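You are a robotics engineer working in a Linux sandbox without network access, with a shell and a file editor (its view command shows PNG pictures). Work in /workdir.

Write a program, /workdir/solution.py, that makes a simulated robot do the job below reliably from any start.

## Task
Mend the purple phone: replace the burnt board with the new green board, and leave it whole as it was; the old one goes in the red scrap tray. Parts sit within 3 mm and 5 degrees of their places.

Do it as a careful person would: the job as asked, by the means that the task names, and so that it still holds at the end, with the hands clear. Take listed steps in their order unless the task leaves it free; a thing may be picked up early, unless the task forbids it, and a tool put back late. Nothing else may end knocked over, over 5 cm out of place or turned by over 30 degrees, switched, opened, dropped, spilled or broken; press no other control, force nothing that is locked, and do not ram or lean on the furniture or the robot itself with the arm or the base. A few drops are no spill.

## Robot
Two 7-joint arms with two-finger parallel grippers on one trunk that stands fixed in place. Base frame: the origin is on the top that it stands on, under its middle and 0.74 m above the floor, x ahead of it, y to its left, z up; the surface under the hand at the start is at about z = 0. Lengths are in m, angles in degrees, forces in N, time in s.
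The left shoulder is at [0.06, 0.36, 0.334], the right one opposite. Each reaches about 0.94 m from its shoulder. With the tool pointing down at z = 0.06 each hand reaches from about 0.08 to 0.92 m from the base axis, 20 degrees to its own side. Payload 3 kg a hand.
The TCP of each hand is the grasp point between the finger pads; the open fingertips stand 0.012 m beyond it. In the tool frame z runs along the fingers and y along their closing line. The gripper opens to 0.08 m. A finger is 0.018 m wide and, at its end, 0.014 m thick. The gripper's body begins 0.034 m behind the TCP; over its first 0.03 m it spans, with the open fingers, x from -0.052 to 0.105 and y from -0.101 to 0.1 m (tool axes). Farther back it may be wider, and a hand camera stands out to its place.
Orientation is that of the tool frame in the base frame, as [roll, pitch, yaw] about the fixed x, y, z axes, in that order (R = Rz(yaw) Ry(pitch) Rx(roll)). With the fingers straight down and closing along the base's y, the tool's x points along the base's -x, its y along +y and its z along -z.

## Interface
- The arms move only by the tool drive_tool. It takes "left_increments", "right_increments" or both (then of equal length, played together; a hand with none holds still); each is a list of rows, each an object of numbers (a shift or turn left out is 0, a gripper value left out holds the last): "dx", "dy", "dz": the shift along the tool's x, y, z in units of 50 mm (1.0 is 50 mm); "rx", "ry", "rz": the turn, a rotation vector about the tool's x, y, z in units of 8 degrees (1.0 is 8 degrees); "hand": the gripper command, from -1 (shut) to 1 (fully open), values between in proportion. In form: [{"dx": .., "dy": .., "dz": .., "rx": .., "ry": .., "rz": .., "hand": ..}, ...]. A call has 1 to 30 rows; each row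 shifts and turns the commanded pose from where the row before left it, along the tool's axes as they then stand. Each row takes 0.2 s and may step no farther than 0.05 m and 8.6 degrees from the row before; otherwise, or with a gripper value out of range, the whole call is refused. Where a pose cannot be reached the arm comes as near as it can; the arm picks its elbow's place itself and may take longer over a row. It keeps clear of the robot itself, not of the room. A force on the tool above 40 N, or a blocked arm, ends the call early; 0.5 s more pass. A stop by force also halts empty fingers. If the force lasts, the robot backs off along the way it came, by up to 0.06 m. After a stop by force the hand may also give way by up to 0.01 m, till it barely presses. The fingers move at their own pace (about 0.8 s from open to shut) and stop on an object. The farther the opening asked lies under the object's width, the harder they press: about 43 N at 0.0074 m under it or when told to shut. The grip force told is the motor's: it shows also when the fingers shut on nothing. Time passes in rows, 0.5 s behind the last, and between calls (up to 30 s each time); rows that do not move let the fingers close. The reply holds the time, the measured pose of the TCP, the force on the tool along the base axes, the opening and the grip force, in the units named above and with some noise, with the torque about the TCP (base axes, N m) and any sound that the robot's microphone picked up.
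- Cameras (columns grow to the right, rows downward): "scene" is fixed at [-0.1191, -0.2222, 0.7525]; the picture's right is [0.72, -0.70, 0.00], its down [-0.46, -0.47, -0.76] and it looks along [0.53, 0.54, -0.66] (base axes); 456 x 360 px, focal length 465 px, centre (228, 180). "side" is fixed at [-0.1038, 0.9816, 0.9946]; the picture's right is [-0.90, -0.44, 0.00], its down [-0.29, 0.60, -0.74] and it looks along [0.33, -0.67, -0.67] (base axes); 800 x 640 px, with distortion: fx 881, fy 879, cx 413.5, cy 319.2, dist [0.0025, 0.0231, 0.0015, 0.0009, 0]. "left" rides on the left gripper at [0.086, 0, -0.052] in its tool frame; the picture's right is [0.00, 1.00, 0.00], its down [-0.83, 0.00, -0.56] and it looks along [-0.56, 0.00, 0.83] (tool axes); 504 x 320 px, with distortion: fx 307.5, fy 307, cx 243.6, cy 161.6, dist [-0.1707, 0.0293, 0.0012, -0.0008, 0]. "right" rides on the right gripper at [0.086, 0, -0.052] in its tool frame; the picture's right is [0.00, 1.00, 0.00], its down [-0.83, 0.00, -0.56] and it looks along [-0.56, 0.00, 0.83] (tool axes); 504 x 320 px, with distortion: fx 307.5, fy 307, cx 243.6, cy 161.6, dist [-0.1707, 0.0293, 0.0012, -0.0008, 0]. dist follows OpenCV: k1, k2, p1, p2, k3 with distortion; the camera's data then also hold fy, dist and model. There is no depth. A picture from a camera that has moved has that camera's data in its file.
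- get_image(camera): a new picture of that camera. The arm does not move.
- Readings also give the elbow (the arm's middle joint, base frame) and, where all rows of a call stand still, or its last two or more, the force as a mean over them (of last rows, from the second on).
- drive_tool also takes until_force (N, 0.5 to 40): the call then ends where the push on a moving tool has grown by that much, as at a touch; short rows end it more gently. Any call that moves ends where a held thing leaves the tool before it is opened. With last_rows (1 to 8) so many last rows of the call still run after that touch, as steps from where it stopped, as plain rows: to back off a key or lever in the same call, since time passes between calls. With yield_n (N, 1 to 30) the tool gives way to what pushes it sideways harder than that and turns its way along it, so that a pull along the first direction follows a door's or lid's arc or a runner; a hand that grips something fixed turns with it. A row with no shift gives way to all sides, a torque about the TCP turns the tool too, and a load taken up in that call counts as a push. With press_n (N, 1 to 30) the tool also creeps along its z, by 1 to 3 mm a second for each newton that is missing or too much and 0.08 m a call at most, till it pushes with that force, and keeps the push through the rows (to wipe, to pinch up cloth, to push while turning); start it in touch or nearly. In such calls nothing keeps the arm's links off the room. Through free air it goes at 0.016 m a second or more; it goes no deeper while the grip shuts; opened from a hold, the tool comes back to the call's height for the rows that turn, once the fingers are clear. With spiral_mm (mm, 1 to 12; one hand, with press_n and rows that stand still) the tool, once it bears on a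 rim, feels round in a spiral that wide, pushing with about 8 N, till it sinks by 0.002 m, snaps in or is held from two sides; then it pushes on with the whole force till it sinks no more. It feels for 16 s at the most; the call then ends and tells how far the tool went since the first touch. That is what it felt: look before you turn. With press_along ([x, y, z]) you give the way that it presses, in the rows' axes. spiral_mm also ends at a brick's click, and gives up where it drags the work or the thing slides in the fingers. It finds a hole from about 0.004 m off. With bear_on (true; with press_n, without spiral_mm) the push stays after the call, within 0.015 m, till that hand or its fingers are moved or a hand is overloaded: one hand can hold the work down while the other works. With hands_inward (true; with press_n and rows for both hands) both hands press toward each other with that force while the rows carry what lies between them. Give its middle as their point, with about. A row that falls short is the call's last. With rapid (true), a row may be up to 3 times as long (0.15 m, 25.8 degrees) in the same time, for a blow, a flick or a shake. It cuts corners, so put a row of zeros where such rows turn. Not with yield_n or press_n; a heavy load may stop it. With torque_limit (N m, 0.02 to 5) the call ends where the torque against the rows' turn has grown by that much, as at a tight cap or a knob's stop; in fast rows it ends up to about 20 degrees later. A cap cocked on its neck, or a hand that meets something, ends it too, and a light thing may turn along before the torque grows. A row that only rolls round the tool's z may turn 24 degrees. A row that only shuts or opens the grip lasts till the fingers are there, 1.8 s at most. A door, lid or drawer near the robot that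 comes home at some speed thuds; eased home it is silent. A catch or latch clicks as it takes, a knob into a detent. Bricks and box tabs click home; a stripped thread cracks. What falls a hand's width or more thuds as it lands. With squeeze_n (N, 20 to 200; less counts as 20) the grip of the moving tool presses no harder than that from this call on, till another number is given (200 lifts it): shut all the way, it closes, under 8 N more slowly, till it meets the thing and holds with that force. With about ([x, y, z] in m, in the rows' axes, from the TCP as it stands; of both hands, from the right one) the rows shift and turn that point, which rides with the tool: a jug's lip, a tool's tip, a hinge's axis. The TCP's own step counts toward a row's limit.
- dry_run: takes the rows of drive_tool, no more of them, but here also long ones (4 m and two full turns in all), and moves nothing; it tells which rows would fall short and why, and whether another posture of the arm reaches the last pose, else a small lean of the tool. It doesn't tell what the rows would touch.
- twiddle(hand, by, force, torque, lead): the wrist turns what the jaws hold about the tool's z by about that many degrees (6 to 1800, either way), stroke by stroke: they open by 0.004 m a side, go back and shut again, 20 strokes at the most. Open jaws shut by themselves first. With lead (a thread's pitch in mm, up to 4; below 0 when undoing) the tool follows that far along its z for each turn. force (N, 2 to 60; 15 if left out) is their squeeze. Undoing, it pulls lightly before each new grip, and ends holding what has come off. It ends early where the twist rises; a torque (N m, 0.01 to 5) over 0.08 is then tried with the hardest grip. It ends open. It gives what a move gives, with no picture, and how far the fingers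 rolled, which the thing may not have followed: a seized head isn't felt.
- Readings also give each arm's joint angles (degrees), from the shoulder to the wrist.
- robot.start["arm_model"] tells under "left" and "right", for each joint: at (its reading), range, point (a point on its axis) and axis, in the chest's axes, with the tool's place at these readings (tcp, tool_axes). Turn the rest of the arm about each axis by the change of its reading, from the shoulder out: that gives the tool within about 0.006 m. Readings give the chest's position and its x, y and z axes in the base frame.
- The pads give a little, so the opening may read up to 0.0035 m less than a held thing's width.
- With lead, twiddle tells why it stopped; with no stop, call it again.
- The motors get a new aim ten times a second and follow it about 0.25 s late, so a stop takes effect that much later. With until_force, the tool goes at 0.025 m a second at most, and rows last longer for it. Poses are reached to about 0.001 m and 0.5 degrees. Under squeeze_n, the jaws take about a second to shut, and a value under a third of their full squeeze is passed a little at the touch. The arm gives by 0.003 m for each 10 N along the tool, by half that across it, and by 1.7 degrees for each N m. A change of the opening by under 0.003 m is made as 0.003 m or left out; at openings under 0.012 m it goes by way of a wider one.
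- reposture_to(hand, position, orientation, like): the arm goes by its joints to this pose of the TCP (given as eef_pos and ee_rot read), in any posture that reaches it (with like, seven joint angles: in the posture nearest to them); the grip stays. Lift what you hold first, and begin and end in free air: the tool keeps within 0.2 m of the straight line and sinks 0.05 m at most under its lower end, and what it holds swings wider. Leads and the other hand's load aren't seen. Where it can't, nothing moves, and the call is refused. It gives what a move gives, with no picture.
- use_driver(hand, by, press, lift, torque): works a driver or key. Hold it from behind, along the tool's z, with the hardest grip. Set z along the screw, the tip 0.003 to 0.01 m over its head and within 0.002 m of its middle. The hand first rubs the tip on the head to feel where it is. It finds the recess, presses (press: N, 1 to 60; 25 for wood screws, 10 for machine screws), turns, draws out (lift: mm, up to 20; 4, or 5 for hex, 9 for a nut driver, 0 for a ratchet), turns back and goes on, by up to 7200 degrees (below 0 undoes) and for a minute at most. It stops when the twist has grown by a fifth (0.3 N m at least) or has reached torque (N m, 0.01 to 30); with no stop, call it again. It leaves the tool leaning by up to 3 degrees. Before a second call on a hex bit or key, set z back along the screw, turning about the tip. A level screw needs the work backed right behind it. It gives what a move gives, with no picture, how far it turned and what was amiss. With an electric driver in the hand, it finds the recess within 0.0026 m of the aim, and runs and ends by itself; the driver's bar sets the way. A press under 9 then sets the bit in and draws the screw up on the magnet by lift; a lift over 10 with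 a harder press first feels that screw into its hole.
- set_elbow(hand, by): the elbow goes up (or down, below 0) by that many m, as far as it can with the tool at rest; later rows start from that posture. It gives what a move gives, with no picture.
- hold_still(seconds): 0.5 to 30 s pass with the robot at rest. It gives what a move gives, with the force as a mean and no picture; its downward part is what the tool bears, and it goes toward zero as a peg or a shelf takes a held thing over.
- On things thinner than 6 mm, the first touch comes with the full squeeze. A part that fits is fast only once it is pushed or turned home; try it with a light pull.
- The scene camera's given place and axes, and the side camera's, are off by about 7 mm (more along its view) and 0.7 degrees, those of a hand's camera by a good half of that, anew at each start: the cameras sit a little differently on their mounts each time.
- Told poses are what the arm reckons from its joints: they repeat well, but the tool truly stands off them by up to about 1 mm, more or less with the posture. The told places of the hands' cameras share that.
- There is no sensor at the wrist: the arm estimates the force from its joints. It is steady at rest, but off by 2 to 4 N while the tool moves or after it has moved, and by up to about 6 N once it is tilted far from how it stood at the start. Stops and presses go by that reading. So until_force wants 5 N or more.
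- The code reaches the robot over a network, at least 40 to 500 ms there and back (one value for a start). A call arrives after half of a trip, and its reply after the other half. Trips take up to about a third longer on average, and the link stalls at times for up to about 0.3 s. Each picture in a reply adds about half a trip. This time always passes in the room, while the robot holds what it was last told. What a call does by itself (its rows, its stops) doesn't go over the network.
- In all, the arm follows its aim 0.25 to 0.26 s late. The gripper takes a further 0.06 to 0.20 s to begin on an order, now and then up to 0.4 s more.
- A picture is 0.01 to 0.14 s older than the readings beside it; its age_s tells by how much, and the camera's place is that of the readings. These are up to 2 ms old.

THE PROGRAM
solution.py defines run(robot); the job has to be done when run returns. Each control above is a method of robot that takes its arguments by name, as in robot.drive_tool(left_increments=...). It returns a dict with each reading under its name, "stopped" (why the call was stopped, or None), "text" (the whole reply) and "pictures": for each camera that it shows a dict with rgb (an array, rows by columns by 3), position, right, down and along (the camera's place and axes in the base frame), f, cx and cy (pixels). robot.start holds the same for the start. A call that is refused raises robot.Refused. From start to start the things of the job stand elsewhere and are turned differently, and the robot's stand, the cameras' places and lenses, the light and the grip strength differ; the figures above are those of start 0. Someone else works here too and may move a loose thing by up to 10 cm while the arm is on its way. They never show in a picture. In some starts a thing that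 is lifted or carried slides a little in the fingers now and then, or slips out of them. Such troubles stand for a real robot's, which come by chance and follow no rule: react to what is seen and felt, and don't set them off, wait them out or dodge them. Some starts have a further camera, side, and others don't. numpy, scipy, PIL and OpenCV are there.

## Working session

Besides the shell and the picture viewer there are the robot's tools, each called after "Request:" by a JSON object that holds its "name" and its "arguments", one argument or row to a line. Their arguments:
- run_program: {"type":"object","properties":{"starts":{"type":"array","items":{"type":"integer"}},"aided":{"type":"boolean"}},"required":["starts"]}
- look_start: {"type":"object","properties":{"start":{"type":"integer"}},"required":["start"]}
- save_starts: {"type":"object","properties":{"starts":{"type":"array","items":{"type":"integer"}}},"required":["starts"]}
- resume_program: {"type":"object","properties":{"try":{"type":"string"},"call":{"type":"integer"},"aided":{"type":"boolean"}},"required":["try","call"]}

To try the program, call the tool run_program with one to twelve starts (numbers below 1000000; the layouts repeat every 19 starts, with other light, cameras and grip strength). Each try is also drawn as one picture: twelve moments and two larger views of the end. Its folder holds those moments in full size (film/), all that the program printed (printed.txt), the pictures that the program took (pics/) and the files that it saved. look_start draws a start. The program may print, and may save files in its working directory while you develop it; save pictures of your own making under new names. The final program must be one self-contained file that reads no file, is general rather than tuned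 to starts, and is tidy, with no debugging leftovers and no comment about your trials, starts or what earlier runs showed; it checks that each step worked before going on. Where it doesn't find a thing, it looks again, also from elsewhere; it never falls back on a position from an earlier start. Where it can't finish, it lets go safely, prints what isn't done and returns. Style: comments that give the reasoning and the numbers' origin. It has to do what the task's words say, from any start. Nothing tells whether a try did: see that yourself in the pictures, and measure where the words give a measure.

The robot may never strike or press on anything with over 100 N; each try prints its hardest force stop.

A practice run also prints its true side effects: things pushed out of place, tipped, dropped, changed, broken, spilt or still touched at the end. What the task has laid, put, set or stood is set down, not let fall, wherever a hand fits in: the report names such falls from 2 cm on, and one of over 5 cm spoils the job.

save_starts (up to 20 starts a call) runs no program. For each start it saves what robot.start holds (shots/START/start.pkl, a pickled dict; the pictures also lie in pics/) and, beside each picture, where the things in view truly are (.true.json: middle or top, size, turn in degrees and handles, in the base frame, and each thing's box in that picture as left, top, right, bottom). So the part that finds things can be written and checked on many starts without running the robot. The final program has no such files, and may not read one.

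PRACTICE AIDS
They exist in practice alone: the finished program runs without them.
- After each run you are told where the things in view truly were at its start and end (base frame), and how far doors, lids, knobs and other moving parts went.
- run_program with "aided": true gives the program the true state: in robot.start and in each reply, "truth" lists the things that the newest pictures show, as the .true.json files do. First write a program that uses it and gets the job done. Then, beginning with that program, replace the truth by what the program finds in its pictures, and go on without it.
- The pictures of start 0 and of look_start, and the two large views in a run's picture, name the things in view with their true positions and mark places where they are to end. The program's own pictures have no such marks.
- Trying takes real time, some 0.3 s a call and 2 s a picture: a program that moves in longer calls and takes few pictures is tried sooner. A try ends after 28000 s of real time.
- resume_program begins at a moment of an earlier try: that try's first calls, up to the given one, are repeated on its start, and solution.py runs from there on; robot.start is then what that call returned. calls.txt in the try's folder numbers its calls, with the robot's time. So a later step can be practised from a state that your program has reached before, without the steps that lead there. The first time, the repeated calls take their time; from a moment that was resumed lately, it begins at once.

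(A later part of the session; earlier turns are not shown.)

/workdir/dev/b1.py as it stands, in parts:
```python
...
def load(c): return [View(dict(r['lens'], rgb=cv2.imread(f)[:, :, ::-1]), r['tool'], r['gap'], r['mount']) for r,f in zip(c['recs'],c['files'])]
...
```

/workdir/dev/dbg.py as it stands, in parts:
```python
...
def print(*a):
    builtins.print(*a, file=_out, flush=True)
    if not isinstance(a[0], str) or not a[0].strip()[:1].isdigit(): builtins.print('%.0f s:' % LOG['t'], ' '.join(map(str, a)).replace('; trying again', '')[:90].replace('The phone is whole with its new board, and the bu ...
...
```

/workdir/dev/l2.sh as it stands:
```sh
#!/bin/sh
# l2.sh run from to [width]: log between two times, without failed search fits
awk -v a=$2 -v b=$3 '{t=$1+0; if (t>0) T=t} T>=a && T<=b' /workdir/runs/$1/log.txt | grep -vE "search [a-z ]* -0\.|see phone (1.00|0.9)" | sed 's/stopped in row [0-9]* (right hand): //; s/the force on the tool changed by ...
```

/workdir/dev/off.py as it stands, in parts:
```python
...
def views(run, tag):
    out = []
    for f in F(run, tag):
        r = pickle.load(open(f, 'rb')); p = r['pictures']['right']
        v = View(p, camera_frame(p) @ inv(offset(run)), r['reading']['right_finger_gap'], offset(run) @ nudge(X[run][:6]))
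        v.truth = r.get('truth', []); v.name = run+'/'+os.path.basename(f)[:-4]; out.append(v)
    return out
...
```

```bash
cd /workdir && dev/l2.sh 069_start451 370 770 200 | head -90
```

```text
 371.1 heard: pop -> open 5
 371.9 #50 take see burnt board 0.80 [272.9 49.2 42.9 yaw 0.1 tilt 0.1] T ([0.28, 0.049, 0.046], 0.0, 0)
 371.9 gap 44.9 hold [ 0.4 0.1 -0. -0. -0.1 -0. ] F [-0.7 -1.1 0.5]
 371.9 SCRAP burnt board
 374.2 DROP burnt board [([-37, 89, 3], -10.0, 180)]
burnt board: dropped [([-37, 89, 3], -10.0, 180)]; trying again
 376.2 HUNT burnt board
 381.0 #51 hunt/search see burnt board 0.00 d T ([0.288, 0.139, 0.003], -10.0, 180)
 381.0 #51 hunt/search search burnt board(U) 0.82 [294.8 137.7 -0.0 yaw 170.1 tilt 0.0] T ([0.288, 0.139, 0.003], -10.0, 180)
 381.0 TAKE burnt board
 381.0 grasp [ 7.9 -0. 18.1] turn -170 rel tilt 0 tool [287.0 139.0 18.1 yaw -0.0 tilt 0.0] room 0 bite 0.0
 414.2 #53 see burnt board(U) 1.00 [294.8 137.8 -0.0 yaw 170.1 tilt 0.0] T ([0.288, 0.139, 0.003], -10.0, 180)
 414.2 grasp [ 7.9 -0. 18.1] turn -170 rel tilt 0 tool [287.0 139.2 18.1 yaw -0.0 tilt 0.0] room 0 bite 0.0
 414.2 DRAG burnt board 
 421.9 stop: touch [287.8 139.4 17.9 yaw -0.2 tilt 0.1] F [-0.2 -0.9 0.7] gap 0.0
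 435.7 stop: touch [327.0 131.1 17.9 yaw -0.2 tilt 0.1] F [-1.2 -0.5 4.1] gap 0.0
 437.3 HUNT burnt board
 442.5 #54 /hunt/search see burnt board 0.00 d T ([0.323, 0.134, 0.003], -9.0, 180)
 442.5 #54 /hunt/search search burnt board(U) 0.79 [329.4 133.0 -0.0 yaw 170.8 tilt 0.0] T ([0.323, 0.134, 0.003], -9.0, 180)
 442.5 grasp [ 7.9 0. 18.1] turn -171 rel tilt 0 tool [321.6 134.2 18.1 yaw 0.0 tilt 0.0] room 0 bite 0.0
 475.6 #56 see burnt board(U) 0.99 [330.2 132.9 0.0 yaw 171.0 tilt 0.0] T ([0.323, 0.134, 0.003], -9.0, 180)
 475.6 grasp [ 7.9 0. 18.1] turn -171 rel tilt 0 tool [322.4 134.2 18.1 yaw -0.0 tilt 0.0] room 0 bite 0.0
 475.6 DRAG burnt board 
 483.9 stop: touch [322.4 134.8 17.7 yaw -0.1 tilt 0.1] F [-0.3 -1.4 0.7] gap 0.0
 488.9 stop: touch [334.2 131.2 17.9 yaw -0.1 tilt 0.1] F [ 0.1 -1. 2.6] gap 0.0
 490.7 stop: touch [336.1 131.1 17.8 yaw -0.1 tilt 0.0] F [ 0.7 -0.3 3.6] gap 0.0
 499.1 HUNT burnt board
 504.8 #57 /hunt/search see burnt board 0.00 d T ([0.349, 0.133, 0.003], -4.0, 180)
 504.8 #57 /hunt/search search burnt board(U) 0.79 [355.0 132.6 -0.0 yaw 176.2 tilt 0.0] T ([0.349, 0.133, 0.003], -4.0, 180)
 504.8 grasp [ 7.9 0. 18.1] turn -176 rel tilt 0 tool [347.1 133.2 18.1 yaw -0.0 tilt 0.0] room 0 bite 0.0
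 537.8 #59 see burnt board(U) 0.97 [355.7 132.7 0.0 yaw 176.0 tilt 0.0] T ([0.349, 0.133, 0.003], -4.0, 180)
 537.8 grasp [ 7.9 0. 18.1] turn -176 rel tilt 0 tool [347.8 133.3 18.1 yaw -0.0 tilt 0.0] room 0 bite 0.0
 537.8 DRAG burnt board 
 545.8 stop: touch [347.6 133.5 17.8 yaw 0.1 tilt 0.0] F [ 0. -1.2 0.7] gap 0.0
 551.0 stop: touch [361.2 130.6 17.7 yaw 0.0 tilt 0.1] F [-0.3 -1.5 3.2] gap 0.0
 559.6 stop: touch [382.9 122.8 17.7 yaw 0.0 tilt 0.0] F [-1.2 0.6 4. ] gap 0.0
 561.1 HUNT burnt board
 566.6 #60 /hunt/search see phone 0.89 [324.0 48.8 0.1 yaw -0.0 tilt 0.0] T ([0.328, 0.049, 0.019], 0.0, 0)
 566.6 #60 /hunt/search search burnt board(U) 0.79 [382.0 132.0 -0.1 yaw -179.2 tilt 0.0] T ([0.376, 0.132, 0.003], 0.0, 180)
 566.6 grasp [ 7.9 -0. 18.1] turn 179 rel tilt 0 tool [374.1 131.9 18.0 yaw 0.0 tilt 0.0] room 0 bite 0.0
 599.6 #62 see burnt board(U) 0.99 [382.7 132.1 0.0 yaw -179.7 tilt 0.0] T ([0.376, 0.132, 0.003], 0.0, 180)
 599.6 grasp [ 7.9 -0. 18.1] turn 180 rel tilt 0 tool [374.8 132.1 18.1 yaw -0.0 tilt 0.0] room 0 bite 0.0
 599.6 DRAG burnt board 
 607.4 stop: touch [374.8 132.4 18.0 yaw -0.1 tilt 0.4] F [-0.9 -0.1 1.5] gap 0.0
 609.2 stop: touch [378.2 131.8 17.9 yaw -0.1 tilt 0.4] F [-1.1 -0.2 3.1] gap 0.0
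 620.6 stop: touch [408.4 131.7 17.8 yaw -0.1 tilt 0.4] F [-1.1 0.4 4.4] gap 0.0
 622.4 HUNT burnt board
 628.0 #63 /hunt/search see phone 0.80 [324.0 48.9 0.2 yaw 0.1 tilt 0.0] T ([0.328, 0.049, 0.019], 0.0, 0)
 628.0 #63 /hunt/search see burnt board 0.00 d T ([0.406, 0.132, 0.003], 5.0, 180)
 628.0 #63 /hunt/search search burnt board(U) 0.80 [412.0 133.1 -0.1 yaw -175.7 tilt 0.0] T ([0.406, 0.132, 0.003], 5.0, 180)
 628.0 grasp [ 7.9 0. 18.1] turn 176 rel tilt 0 tool [404.2 132.5 18.0 yaw -0.0 tilt 0.0] room 0 bite 0.0
 661.0 #65 see burnt board(U) 0.97 [412.5 133.0 -0.0 yaw -175.4 tilt 0.0] T ([0.406, 0.132, 0.003], 5.0, 180)
 661.0 grasp [ 7.9 0. 18.1] turn 175 rel tilt 0 tool [404.6 132.4 18.1 yaw 0.0 tilt 0.0] room 0 bite 0.0
 661.0 DRAG burnt board 
 669.6 stop: touch [405.2 132.0 17.9 yaw -0.0 tilt 0.1] F [ 0. -0.8 2. ] gap 0.0
 676.5 stop: touch [424.3 131.9 17.8 yaw -0.0 tilt 0.1] F [ 1.2 -0.1 4.8] gap 0.0
 684.5 HUNT burnt board
 689.9 #66 /hunt/search see burnt board 0.00 d T ([0.437, 0.133, 0.003], 10.0, 180)
 689.9 #66 /hunt/search search burnt board(U) 0.81 [443.2 134.3 0.1 yaw -169.6 tilt 0.0] T ([0.437, 0.133, 0.003], 10.0, 180)
burnt board: it does not stay where it was seen; trying again
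 720.8 HUNT burnt board
 724.2 #68 hunt/search see burnt board 0.00 d T ([0.437, 0.133, 0.003], 10.0, 180)
 724.2 #68 hunt/search search burnt board(U) 0.81 [443.1 134.1 0.1 yaw -170.4 tilt 0.0] T ([0.437, 0.133, 0.003], 10.0, 180)
 724.2 TAKE burnt board
 724.2 grasp [ 0. -0. 13.6] turn 180 rel tilt 0 tool [443.1 134.1 13.7 yaw 9.6 tilt 0.0] room 0.015 bite 4.5
 757.7 #70 see burnt board(U) 1.00 [443.6 134.5 0.1 yaw -170.3 tilt 0.0] T ([0.437, 0.133, 0.003], 10.0, 180)
 757.7 grasp [ 0. -0. 13.6] turn 180 rel tilt 0 tool [443.6 134.5 13.7 yaw 9.7 tilt 0.0] room 0.015 bite 4.5
 761.0 stop: touch [443.6 135.0 32.1 yaw 10.0 tilt 0.1] F [ 0.3 -0.2 1.3] gap 0.0612
 761.0 #71 see burnt board(U) 1.00 [443.6 134.3 0.1 yaw -170.2 tilt 0.0] T ([0.437, 0.133, 0.003], 10.0, 180)
burnt board: the fingers did not get round it; trying again
 763.5 HUNT burnt board
 768.5 #72 hunt/search search burnt board(U) 0.81 [443.0 133.9 0.2 yaw -170.3 tilt 0.0] T ([0.437, 0.133, 0.003], 10.0, 180)
 768.5 TAKE burnt board
 768.5 grasp [ 0. -0. 13.6] turn 180 rel tilt 0 tool [443.0 133.9 13.8 yaw 9.7 tilt 0.0] room 0.015 bite 4.5
```

```bash
cd /workdir && dev/l2.sh 069_start454 455 580 220 | head -50
```

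```text
 455.9 #61 take see new board 0.99 [284.1 201.8 42.3 yaw 10.6 tilt 0.3] T ([0.292, 0.204, 0.046], 11.0, 0)
 455.9 gap 44.9 hold [-1.4 0.1 1.2 0. -0.1 0.1] F [-0.2 -0.1 -1.2]
 455.9 INSERT new board
 458.0 DROP new board [([-68, 78, 11], 8.0, 159)]
new board: dropped [([-68, 78, 11], 8.0, 159)]; trying again
 460.1 HUNT new board
 465.3 #62 hunt/search see new board 0.00 d T ([0.256, 0.128, 0.011], 8.0, 159)
 465.3 #62 hunt/search search new board(U) 0.76 [262.6 127.6 7.6 yaw -172.3 tilt 19.8] T ([0.256, 0.128, 0.011], 8.0, 159)
 465.3 TAKE new board
 465.3 grasp [ 2.7 18. 13.6] turn -90 rel tilt 0 tool [261.7 115.0 26.5 yaw 97.6 tilt 19.8] room 0.015 bite 4.5
 501.7 #64 see new board(U) 0.91 [264.4 125.9 8.3 yaw -172.3 tilt 19.8] T ([0.256, 0.128, 0.011], 8.0, 159)
 501.7 grasp [ 2.6 -18. 14.3] turn -90 rel tilt 0 tool [258.9 147.2 15.7 yaw 97.6 tilt 19.8] room 0.015 bite 3.8
 504.9 #65 see new board(U) 1.00 [264.5 126.2 8.1 yaw -172.2 tilt 19.8] T ([0.256, 0.128, 0.011], 8.0, 159)
 504.9 grasp [ 2.6 -18. 14.5] turn -90 rel tilt 0 tool [259.0 147.5 15.7 yaw 97.7 tilt 19.8] room 0.015 bite 3.6
 511.9 #66 see new board(U) 0.93 [264.9 125.5 8.3 yaw -171.6 tilt 19.8] T ([0.257, 0.128, 0.011], 9.0, 159)
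 515.5 #67 take see new board(U) 0.89 [264.6 125.5 52.1 yaw -173.1 tilt 19.8] T ([0.257, 0.128, 0.055], 7.0, 159)
 515.5 gap 18.5 hold [ 2.8 -17.6 1. 0.1 0. -89.3] F [-1.9 -2.2 -1.1]
 515.5 TURN_OVER new board
 529.2 #68 turn_over/hand_over see new board(U) 0.78 [380.5 1.8 191.1 yaw 90.2 tilt 89.8] T ([0.381, -0.003, 0.197], -89.0, 91)
 547.6 heard: thud -> open 5
LIMIT ['turn_over', 'hand_over']
 547.6 stop: stopped in row 3 (left hand): the force on the tool passed its limit at 44 N (the readings [395.2 -34.1 197.2 yaw 78.2 tilt 89.7] F [ 4.9 0.5 -0.9] gap 0.0307
new board: stopped in row 3 (left hand): the force on the tool passed its limit at 44 N (the readings are from after the stop) (hand on the other arm); the commanded pose is now the measured one; trying again
 566.8 HUNT new board
 573.8 #69 hunt/search see new board 0.00 d T ([0.058, -0.011, 0.025], -57.0, 117)
 573.8 #69 hunt/search search new board(U) 0.00 [428.4 -52.3 13.4 yaw -177.0 tilt 0.0] d T ([0.058, -0.011, 0.025], -57.0, 117)
```

```bash
cd /workdir && python - <<'E'
import pickle
V=pickle.load(open('runs/069_start451/views.pkl','rb'))
last=None
for v in V:
    t=[(t['centre'],t['yaw']) for t in v['truth'] if 'red scrap' in t['name']]
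    if t and t!=last: print(v['n'],v['who'],t); last=t
E
dev/l2.sh 069_start456 440 470 200; grep -n "def draw_tray" -A22 src/p2_shapes.py; grep -n "def draw_rest" -A14 src/p2_shapes.py; grep -n "def draw_holder" -A22 src/p2_shapes.py
```

```text
1 ['get_ready'] [([0.38, 0.205, 0.01], -90.0)]
54 ['take', 'approach', 'hunt', 'search'] [([0.382, 0.205, 0.01], -88.0)]
57 ['take', 'approach', 'hunt', 'search'] [([0.396, 0.208, 0.01], -78.0)]
60 ['take', 'approach', 'hunt', 'search'] [([0.411, 0.214, 0.01], -66.0)]
63 ['take', 'approach', 'hunt', 'search'] [([0.424, 0.222, 0.01], -55.0)]
66 ['take', 'approach', 'hunt', 'search'] [([0.426, 0.227, 0.01], -47.0)]
80 ['hunt', 'search'] [([0.425, 0.229, 0.01], -47.0)]
83 ['take', 'approach'] [([0.426, 0.229, 0.01], -47.0)]
87 ['take', 'approach'] [([0.426, 0.23, 0.01], -47.0)]
88 ['hunt', 'search'] [([0.426, 0.232, 0.01], -47.0)]
91 ['take', 'approach'] [([0.426, 0.232, 0.01], -48.0)]
 445.6 #47 see speaker 1.00 [274.4 -30.0 -0.1 yaw -0.4 tilt 0.0] T ([0.274, -0.03, 0.002], 180.0, 0)
 452.9 #48 see speaker -0.10 [279.5 -29.1 -0.1 yaw -0.8 tilt 0.0] d T ([0.19, -0.017, 0.002], 183.0, 0)
speaker: the fingers closed to 28 mm; trying again
 457.8 HUNT speaker
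 464.0 #49 hunt/search search speaker 0.86 [190.3 -17.3 -0.3 yaw 3.3 tilt 0.0] T ([0.19, -0.017, 0.002], 183.0, 0)
 464.0 #49 hunt/search search speaker(U) -0.58 [311.9 70.1 33.8 yaw -90.1 tilt 0.0] d T ([0.19, -0.017, 0.002], 183.0, 0)
 464.0 #49 hunt/search search speaker(U) -0.54 [381.6 -1.6 -0.1 yaw -86.6 tilt 0.0] d T ([0.19, -0.017, 0.002], 183.0, 0)
 464.0 TAKE speaker
105:def draw_tray():
106-    shape = Shape(top=16, slack=2, fair=0.5, turn=90)  # rounded, and partly behind a held board
107-    shape.patch(-42.5, 42.5, -55, 55, "red")
108-    shape.box(-42.3, 42.3, -54.8, 54.8, 19.3, (16, 12, 16, 12), "red blue", drop=16, corner=12)
109-    shape.block(-43, 43, -55, 55, 4)
110-    for side in (1, -1):
111-        shape.block(41 * side - 2, 41 * side + 2, -55, 55, 20)
112-        shape.block(-43, 43, 53 * side - 2, 53 * side + 2, 20)
113-    return shape
114-
115-
116-def draw_plain(x0, x1, y1, top, colour, floor=None):
117-    """A part's other sides are plain oblongs. floor is the height of a hollow one's long edges."""
118-    shape = Shape(top=top, slack=1.5, turn=90)  # its edges are rounded
119-    shape.block(x0, x1, -y1, y1, top)
120-    shape.patch(x0, x1, -y1, y1, colour)
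121-    shape.box(x0, x1, -y1, y1, floor or top, (16, 0, 16, 0), corner=4)
122-    shape.box(x0, x1, -y1, y1, top, (0, 12, 0, 12), corner=(x1 - x0) / 10)
123-    return shape
124-
125-
126-def draw_cover():
127-    """Its ends mirror their surroundings, so the lens and the grille stand in for them."""
98:def draw_rest():
99-    """The block on which the new board is laid out, in that board's frame lowered to the mat."""
100-    shape = Shape()
101-    shape.block(-21, 31, -32, 32, 13)
102-    return shape
103-
104-
105-def draw_tray():
106-    shape = Shape(top=16, slack=2, fair=0.5, turn=90)  # rounded, and partly behind a held board
107-    shape.patch(-42.5, 42.5, -55, 55, "red")
108-    shape.box(-42.3, 42.3, -54.8, 54.8, 19.3, (16, 12, 16, 12), "red blue", drop=16, corner=12)
109-    shape.block(-43, 43, -55, 55, 4)
110-    for side in (1, -1):
111-        shape.block(41 * side - 2, 41 * side + 2, -55, 55, 20)
112-        shape.block(-43, 43, 53 * side - 2, 53 * side + 2, 20)
80:def draw_holder():
81-    """The holder's base and near jaw, which stay in view while the hand works on the phone.
82-
83-    The base's near edge is left out: its glossy wall mirrors the mat.
84-    """
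85-    shape = Shape(top=14, slack=1.5, turn=90)  # the jaw's edges are rounded
86-    shape.patch(-85, 85, -60, 60, "dark")
87-    shape.patch(-75, -63, -24, 24, "silver")
88-    shape.patch(63, 75, -24, 24, "silver")
89-    shape.box(-85, 85, -59.7, 59.7, 13.85, (0, 24, 0, 24), "dark blue", drop=13, corner=6)
90-    shape.box(-74.2, -63.8, -23.65, 23.65, 29.55, (16, 5, 16, 5), "silver dark")
91-    shape.block(-85, 85, -60, 60, 14)
92-    shape.block(-75, 93, -24, 24, 30)  # the jaws and their screw
93-    shape.block(-63, 63, -28, 28, 31)  # the open phone
94-    shape.block(26, 63, -26, 26, 38)  # its main board and lens
95-    return shape
96-
97-
98-def draw_rest():
99-    """The block on which the new board is laid out, in that board's frame lowered to the mat."""
100-    shape = Shape()
101-    shape.block(-21, 31, -32, 32, 13)
102-    return shape
```

```bash
cd /workdir && cat src/p3_vision.py
```

```text
# ---------------------------------------------------------------------------------------- vision

def camera_frame(picture):
    axes = np.column_stack([picture["right"], picture["down"], picture["along"]])
    return pose(picture["position"], Rotation.from_matrix(axes).as_rotvec(degrees=True))


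class View:
    """A picture of the hand camera, with the tool's frame and opening at that moment."""

    def __init__(self, picture, tool, gap, mount):
        self.rgb = picture["rgb"].astype(np.float32)
        self.lens, self.tool, self.gap = picture, tool, gap
        self.set_mount(mount)

    def set_mount(self, mount):
        self.camera = self.tool @ mount
        self.into_camera = inv(self.camera)

    def project(self, points):
        lens, ray = self.lens, apply(self.into_camera, points)
        depth = np.maximum(ray[..., 2], 0.001)
        x, y = ray[..., 0] / depth, ray[..., 1] / depth
        k1, k2, p1, p2, k3 = lens.get("dist", np.zeros(5))
        r2 = np.minimum(x * x + y * y, 2.0)  # the lens formula folds back far outside the picture
        gain = 1 + r2 * (k1 + r2 * (k2 + r2 * k3))
        u = x * gain + 2 * p1 * x * y + p2 * (r2 + 2 * x * x)
        v = y * gain + 2 * p2 * x * y + p1 * (r2 + 2 * y * y)
        fx, fy = lens["f"], lens.get("fy", lens["f"])
        return np.stack([fx * u + lens["cx"], fy * v + lens["cy"]], -1)

    def shows(self, points, behind_fingers=False):
        """Which points lie in the picture and, unless that is allowed, not behind a finger."""
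        pixels = self.project(points)
        seen = ((pixels > 3) & (pixels < np.subtract(self.rgb.shape[1::-1], 4))).all(-1)
        if not behind_fingers:
            into_tool = inv(self.tool)
            eye = apply(into_tool, self.camera[:3, 3])
            ray = apply(into_tool, points) - eye
            for x in (0.009, 0.0, -0.009):  # a finger's front, middle and back
                share = (x - eye[0]) / np.minimum(ray[..., 0], -1e-6)
                y = np.abs(eye[1] + share * ray[..., 1]) - self.gap / 2
                z = eye[2] + share * ray[..., 2]
                thick = np.where(z < -0.004, 0.04, 0.015)  # it widens above its pad
                seen &= ~((share < 1.02) & (z < 0.013) & (y > -0.0008) & (y < thick))
        return seen

    def colours(self, points):
        pixels = self.project(points).astype(np.float32)
        return cv2.remap(self.rgb, pixels[..., 0], pixels[..., 1], cv2.INTER_LINEAR)


class Match:
    """The picture's edges that lie within reach pixels of a shape's points, sought across them."""

    def __init__(self, view, shape, frame, reach):
        place, tangent, step, drop = np.split(shape.edges, (3, 6, 9), axis=1)
        eye = apply(inv(frame), view.camera[:3, 3])
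        wall_shows = ((eye - place) * np.cross(tangent, (0, 0, 1))).sum(1, keepdims=True) > 0
        self.points = place - wall_shows * drop * (0, 0, 1)
        pixels = view.project(apply(frame, self.points))
        along = view.project(apply(frame, self.points + 0.1 * MM * tangent)) - pixels
        along /= norm(along, axis=1, keepdims=True) + 1e-12
        self.across = np.c_[-along[:, 1], along[:, 0]]

        # Colour profiles in half pixels, each a mean over 4 px along the edge against the grain.
        offsets = np.arange(-reach - 1.5, reach + 1.6, 0.5)
        grid = (pixels[:, None, None] + offsets[:, None, None] * self.across[:, None, None]
                + np.arange(-1.5, 2)[:, None] * along[:, None, None])
        grid = grid.reshape(len(place), -1, 2).astype(np.float32)
        profile = cv2.remap(view.rgb, grid[..., 0], grid[..., 1], cv2.INTER_CUBIC,
                            borderMode=cv2.BORDER_REPLICATE).reshape(len(place), -1, 4, 3).mean(2)
        slope = (profile[:, 4:] + profile[:, 3:-1] - profile[:, 1:-3] - profile[:, :-4]) / 2
        slope = np.where(step.any(1, keepdims=True), (slope * step[:, None]).sum(2),
                         norm(slope, axis=2))

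        # The strongest peak, nearer ones preferred, placed finely by a parabola.
        before, peak, after, offsets = slope[:, :-2], slope[:, 1:-1], slope[:, 2:], offsets[3:-3]
        peak = np.where((peak >= before) & (peak > after), peak, 0)
        index = (peak * np.exp(-0.5 * (offsets / (0.8 * reach)) ** 2)).argmax(1)
        before, peak, after = (a[np.arange(len(place)), index] for a in (before, peak, after))
        fine = 0.25 * (before - after) / np.minimum(before - 2 * peak + after, -1e-6)
        miss = offsets[index] + np.clip(fine, -0.25, 0.25)
        self.found = pixels + miss[:, None] * self.across

        # The grain gives steps of up to about 4 grey levels. A shape without patches is the
        # fingers' own, which they cannot hide.
        self.seen = view.shows(apply(frame, self.points), behind_fingers=not shape.patches)
        self.weight = self.seen * np.clip((peak - 4) / 15, 0, 1)
        self.agrees = self.seen & (peak > 7) & (np.abs(miss) < shape.slack)

    def errors(self, view, frame):
        pixels = view.project(apply(frame, self.points))
        return ((pixels - self.found) * self.across).sum(1) * self.weight


def agreement(sights):
    """The share of the visible edge points that have an edge within a pixel.

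    Half of all points are counted at least, so that a thing mostly out of view can't score high.
    """
    matches = [Match(view, shape, frame, 2 * shape.slack) for view, shape, frame in sights]
    seen = np.concatenate([match.seen for match in matches])
    return sum(match.agrees.sum() for match in matches) / max(seen.sum(), len(seen) / 2)


def adjust(sights_for, spread, reaches):
    """Finds the numbers that lay drawings on pictures; returns them and the agreement.

    sights_for(numbers) lists (view, shape, frame), and spread is how far each number may be
    expected to lie from 0. The reach narrows from round to round, and so does the error beyond
    which a point counts less (robust Gauss-Newton).
    """
    spread = np.asarray(spread, float)
    unit = np.eye(len(spread))
    scaled = np.zeros(len(spread))
    for reach in reaches:
        matches = [Match(*sight, reach) for sight in sights_for(scaled * spread)]

        def errors(trial):
            return np.concatenate([match.errors(view, frame) for match, (view, _, frame)
                                   in zip(matches, sights_for(trial * spread))])

        error = errors(scaled)
        slopes = np.column_stack([(errors(scaled + 0.001 * e) - error) / 0.001 for e in unit])
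        for _ in range(5):
            weighted = slopes.T / (1 + (error / (0.2 * reach)) ** 2)
            change = np.linalg.solve(weighted @ slopes + unit, weighted @ error + scaled)
            scaled, error = scaled - change, error - slopes @ change
    return scaled * spread, agreement(sights_for(scaled * spread))


# How far a thing may be from where it is thought to be: shifts in mm, turns in degrees.
LYING = (4, 4, 0.3, 0.05, 0.05, 4)
HELD = (3, 0.5, 1, 0.3, 0.4, 0.7)
ASKEW = (4, 4, 4, 10, 10, 6)
WIDE = (10, 7, 5, 3, 2, 2)  # the reaches for a fit that starts from a rough guess
SURE, GOOD, FAIR = 0.8, 0.75, 0.66  # agreements that wrong fits hardly ever, seldom, at times reach


def refine(views, shape, frame, spread, reaches=(7, 5, 3, 2, 2)):
    """The shape's frame as the pictures show it, starting from a near guess, and its agreement."""
    change, score = adjust(lambda change: [(view, shape, frame @ nudge(change)) for view in views],
                           spread, reaches)
    return frame @ nudge(change), score


def score_of(fit):
    return fit[1]


def track(view, shape, frame, spread):
    """As refine, but it also starts from up to 6 mm along x, where few edges give it a hold."""
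    best = refine([view], shape, frame, spread)
    for shift in (-3, 3, -6, 6):
        if best[1] < SURE:
            fit = refine([view], shape, frame @ level(shift * MM, 0), spread)
            if fit[1] > best[1] + 0.05:  # a smaller gain may be chance
                best = fit
    return best


def hue_heavy(colours):
    """Colours with most of their brightness taken out, as shadows and glare change it most."""
    return colours - 0.6 * np.mean(colours, -1, keepdims=True)


def templates_of(shape, xs, ys):
    """The shape painted on that grid over each likely ground, and the cells that it covers."""
    cell = xs[1] - xs[0]
    grounds = [COLOURS[ground] for ground in ("blue", "red", "grey")  # mat, tray, anything else
               if COLOURS[ground] != shape.patches[0][4]]  # red on red would match anything
    templates = np.tile(np.float32(grounds)[:, None, None], (1, len(xs), len(ys), 1))
    covered = np.zeros((len(xs), len(ys)), np.uint8)
    for x0, x1, y0, y1, colour in shape.patches:
        share = np.outer(np.clip(np.minimum(xs - x0, x1 - xs) / cell + 0.5, 0, 1),
                         np.clip(np.minimum(ys - y0, y1 - ys) / cell + 0.5, 0, 1))
        templates += share[..., None] * (colour - templates)
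        covered |= share > 0.7
    return [hue_heavy(cv2.GaussianBlur(template, (0, 0), 0.6)) for template in templates], covered


def guesses(view, shape, around, radius, alone=False):
    """Level frames near the frame around where the view, seen from above, looks like the shape.

    Three cells of ground round it are compared too, or the shape alone, for it may lie across
    several things.
    """
    x0, x1, y0, y1 = shape.bounds()
    cell = max(x1 - x0, y1 - y0) / 32
    xs, ys = (np.arange(a - 3 * cell, b + 3.5 * cell, cell) for a, b in ((x0, x1), (y0, y1)))
    templates, covered = templates_of(shape, xs, ys)
    templates, mask = (templates[:1], covered) if alone else (templates, None)
    steps = int(radius / cell)
    wide_x, wide_y = (axis[0] + cell * np.arange(-steps, len(axis) + steps) for axis in (xs, ys))
    plane = np.stack(np.broadcast_arrays(wide_x[:, None], wide_y, shape.top), -1)
    found = []
    for yaw in np.arange(-shape.turn, shape.turn, 10):
        turned = level(*around[:3, 3], yaw_of(around) + yaw)
        points = apply(turned, plane)
        seen, plan = view.shows(points), view.colours(points)
        if not seen.any():
            continue
        plan[~seen] = plan[seen].mean(0)
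        plan = hue_heavy(cv2.GaussianBlur(plan, (0, 0), 0.6))
        likeness = np.max([cv2.matchTemplate(plan, template, cv2.TM_CCOEFF_NORMED, mask=mask)
                           for template in templates], 0)
        likeness[~(np.abs(likeness) <= 1)] = 0  # with a mask, it is undefined on plain ground
        likeness *= seen[len(xs) // 2:, len(ys) // 2:][:2 * steps + 1, :2 * steps + 1]
        for _ in range(2):  # the best two places, as a neighbour may look more alike
            row, column = np.unravel_index(likeness.argmax(), likeness.shape)
            found.append((likeness[row, column],
                          turned @ level((row - steps) * cell, (column - steps) * cell)))
            likeness[max(row - 8, 0):row + 9, max(column - 8, 0):column + 9] = 0
    best = []
    for _, frame in sorted(found, key=lambda entry: -entry[0]):
        if len(best) < 8 and not any(close_to(frame, other, 8 * cell, 25) for other in best):
            best.append(frame)
    return best


def level_fits(views, shape, around, radius):
    """Fits of the shape lying level, in any turn, within radius of around and at its height."""
    return [refine(views, shape, start, LYING, WIDE)
            for view in views for start in guesses(view, shape, around, radius)]


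def free_fits(views, shape, arounds, radius):
    """Fits of a shape that may also lean on something. Its height and tilt take two views."""
    leans = [pose(spin=(x, y, 0)) for x, y in ((0, 0), (20, 0), (-20, 0), (0, 20), (0, -20))]
    fits = []
    for view in views:
        starts = [start for around, alone in itertools.product(arounds, (False, True))
                  for start in guesses(view, shape, around, radius, alone)]
        fits += [refine(views, shape, start, LYING, WIDE) for start in starts]
        rough = [refine([view], shape, start @ lean, ASKEW, WIDE)
                 for start, lean in itertools.product(starts, leans)]
        best = sorted(rough, key=score_of)[-15:]
        for (frame, _), farther in itertools.product(best, (0, -0.06, 0.06)):  # 10 mm on its ray
            frame = pose(farther * (frame - view.camera)[:3, 3]) @ frame
            frame, score = refine(views, shape, frame, ASKEW, WIDE + (2, 2))
            if tilt_of(frame) < 4:  # so little tilt is rather the views' own error
                frame, _ = refine(views, shape, level(*frame[:3, 3], yaw_of(frame)), LYING)
            fits.append((frame, score - 0.05))  # a freer fit always agrees a little better
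    return fits


def marks_show(views, face, frame):
    """Whether a quarter of the edges inside a part's outline agree; a plain side has none."""
    x0, x1, y0, y1, _ = face.underside.patches[0]
    x, y = face.edges[:, :2].T
    inside = (x0 + MM < x) & (x < x1 - MM) & (y0 + MM < y) & (y < y1 - MM)
    matches = [Match(view, face, frame, 2) for view in views]
    return sum(4 * m.agrees[inside].sum() - m.seen[inside].sum() for m in matches) > 0


def fallen_fits(views, face, arounds, radius):
    """A part's face and its plain sides, each with its fits.

    Much else has a plain outline, the part's own face too. So a plain side has to lie where no
    face shows, and it counts as a good fit only if 0.93 of it agrees. With less than 0.9 it also
    has to lie level, as a rim or wall fits it fairly at some slant.
    """
    faces = [(frame, score) for frame, score in free_fits(views, face, arounds, radius)
             if score >= FAIR and marks_show(views, face, frame)]
    yield face, faces
    for side in filter(None, (face.underside, face.narrow_side)):
        yield side, [(frame, score - 0.93 + GOOD)
                     for frame, score in free_fits(views, side, arounds, radius)
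                     if tilt_of(frame) < (45 if score > 0.9 else 4)
                     and not any(close_to(frame, other, 0.012, 181) for other, _ in faces)]


def tint(colours):
    """How far colours are from grey, and which way, whatever their brightness."""
    brightness = np.mean(colours, -1, keepdims=True)
    return (colours - brightness) / (brightness + 10)


def has_hue(colours, colour):
    """Gloss may wash a colour out to a fifth of its tint, so a little less than that is enough."""
    full = tint(np.array(colour))
    return tint(colours) @ full > 0.15 * (full @ full)


def colour_fits(view, shape, frame):
    """A coloured thing must show its hue on a good third of it. That tells the boards apart."""
    x0, x1, y0, y1, colour = shape.patches[0]
    xs, ys = np.linspace(x0, x1, 12)[1:-1], np.linspace(y0, y1, 12)[1:-1]
    points = apply(frame, np.stack(np.broadcast_arrays(xs[:, None], ys, shape.top), -1))
    seen = view.shows(points)
    grey = np.ptp(colour) < 10
    return seen.any() and (grey or has_hue(view.colours(points)[seen], colour).mean() > 0.35)


def mount_from_fingers(views, told):
    """The camera's place on the hand, roughly, from where it sees the fingers.

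    It may sit 15 mm off its told place, most along its view. A fit only closes in from about 3 mm
    across the view and 8 mm along it, so there are many starts, the likeliest first. Both fingers
    have to agree, as one alone fits from many places.
    """
    fingers = [draw_fingers(view.gap) for view in views]
    fits = []
    for steps in sorted(itertools.product(range(-4, 5), range(-3, 4), range(-3, 4)), key=norm):
        start = told @ pose(np.multiply(steps, (4, 4, 7)) * MM)

        def sights(change):
            for view in views:
                view.set_mount(start @ nudge(change))
            return [(view, shape, view.tool) for view, shape in zip(views, fingers)]

        change, _ = adjust(sights, (5, 5, 10, 0.1, 0.1, 0.4), (20, 14, 10, 6, 4, 2))
        score = np.mean([Match(*sight, 2).agrees for sight in sights(change)])
        fits.append((start @ nudge(change), score))
        if score > 0.97:
            break
    return max(fits, key=score_of)[0]


def mount_from_phone(views, mount, phone, frame):
    """The camera's place on the hand and the phone's frame, finely, and their agreement.

    The fingers fix the camera's place, and the level phone fixes its turn. The phone may shift
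    from view to view, as the tool truly stands up to 1 mm off each told pose.
    """
    fingers = [draw_fingers(view.gap) for view in views]

    def sights(numbers):
        found = []
        for view, shape, shift in zip(views, fingers, numbers[7:].reshape(-1, 3)):
            view.set_mount(mount @ nudge(numbers[:6]))
            found.append((view, shape, view.tool))
            found.append((view, phone, frame @ level(*shift * MM, numbers[6])))
        return found

    spread = (3, 3, 3, 0.6, 0.6, 0.6, 2) + (3, 3, 3) * len(views)
    numbers, score = adjust(sights, spread, WIDE + (2,))
    shift = numbers[7:].reshape(-1, 3).mean(0)
    return mount @ nudge(numbers[:6]), frame @ level(*shift * MM, numbers[6]), score
```

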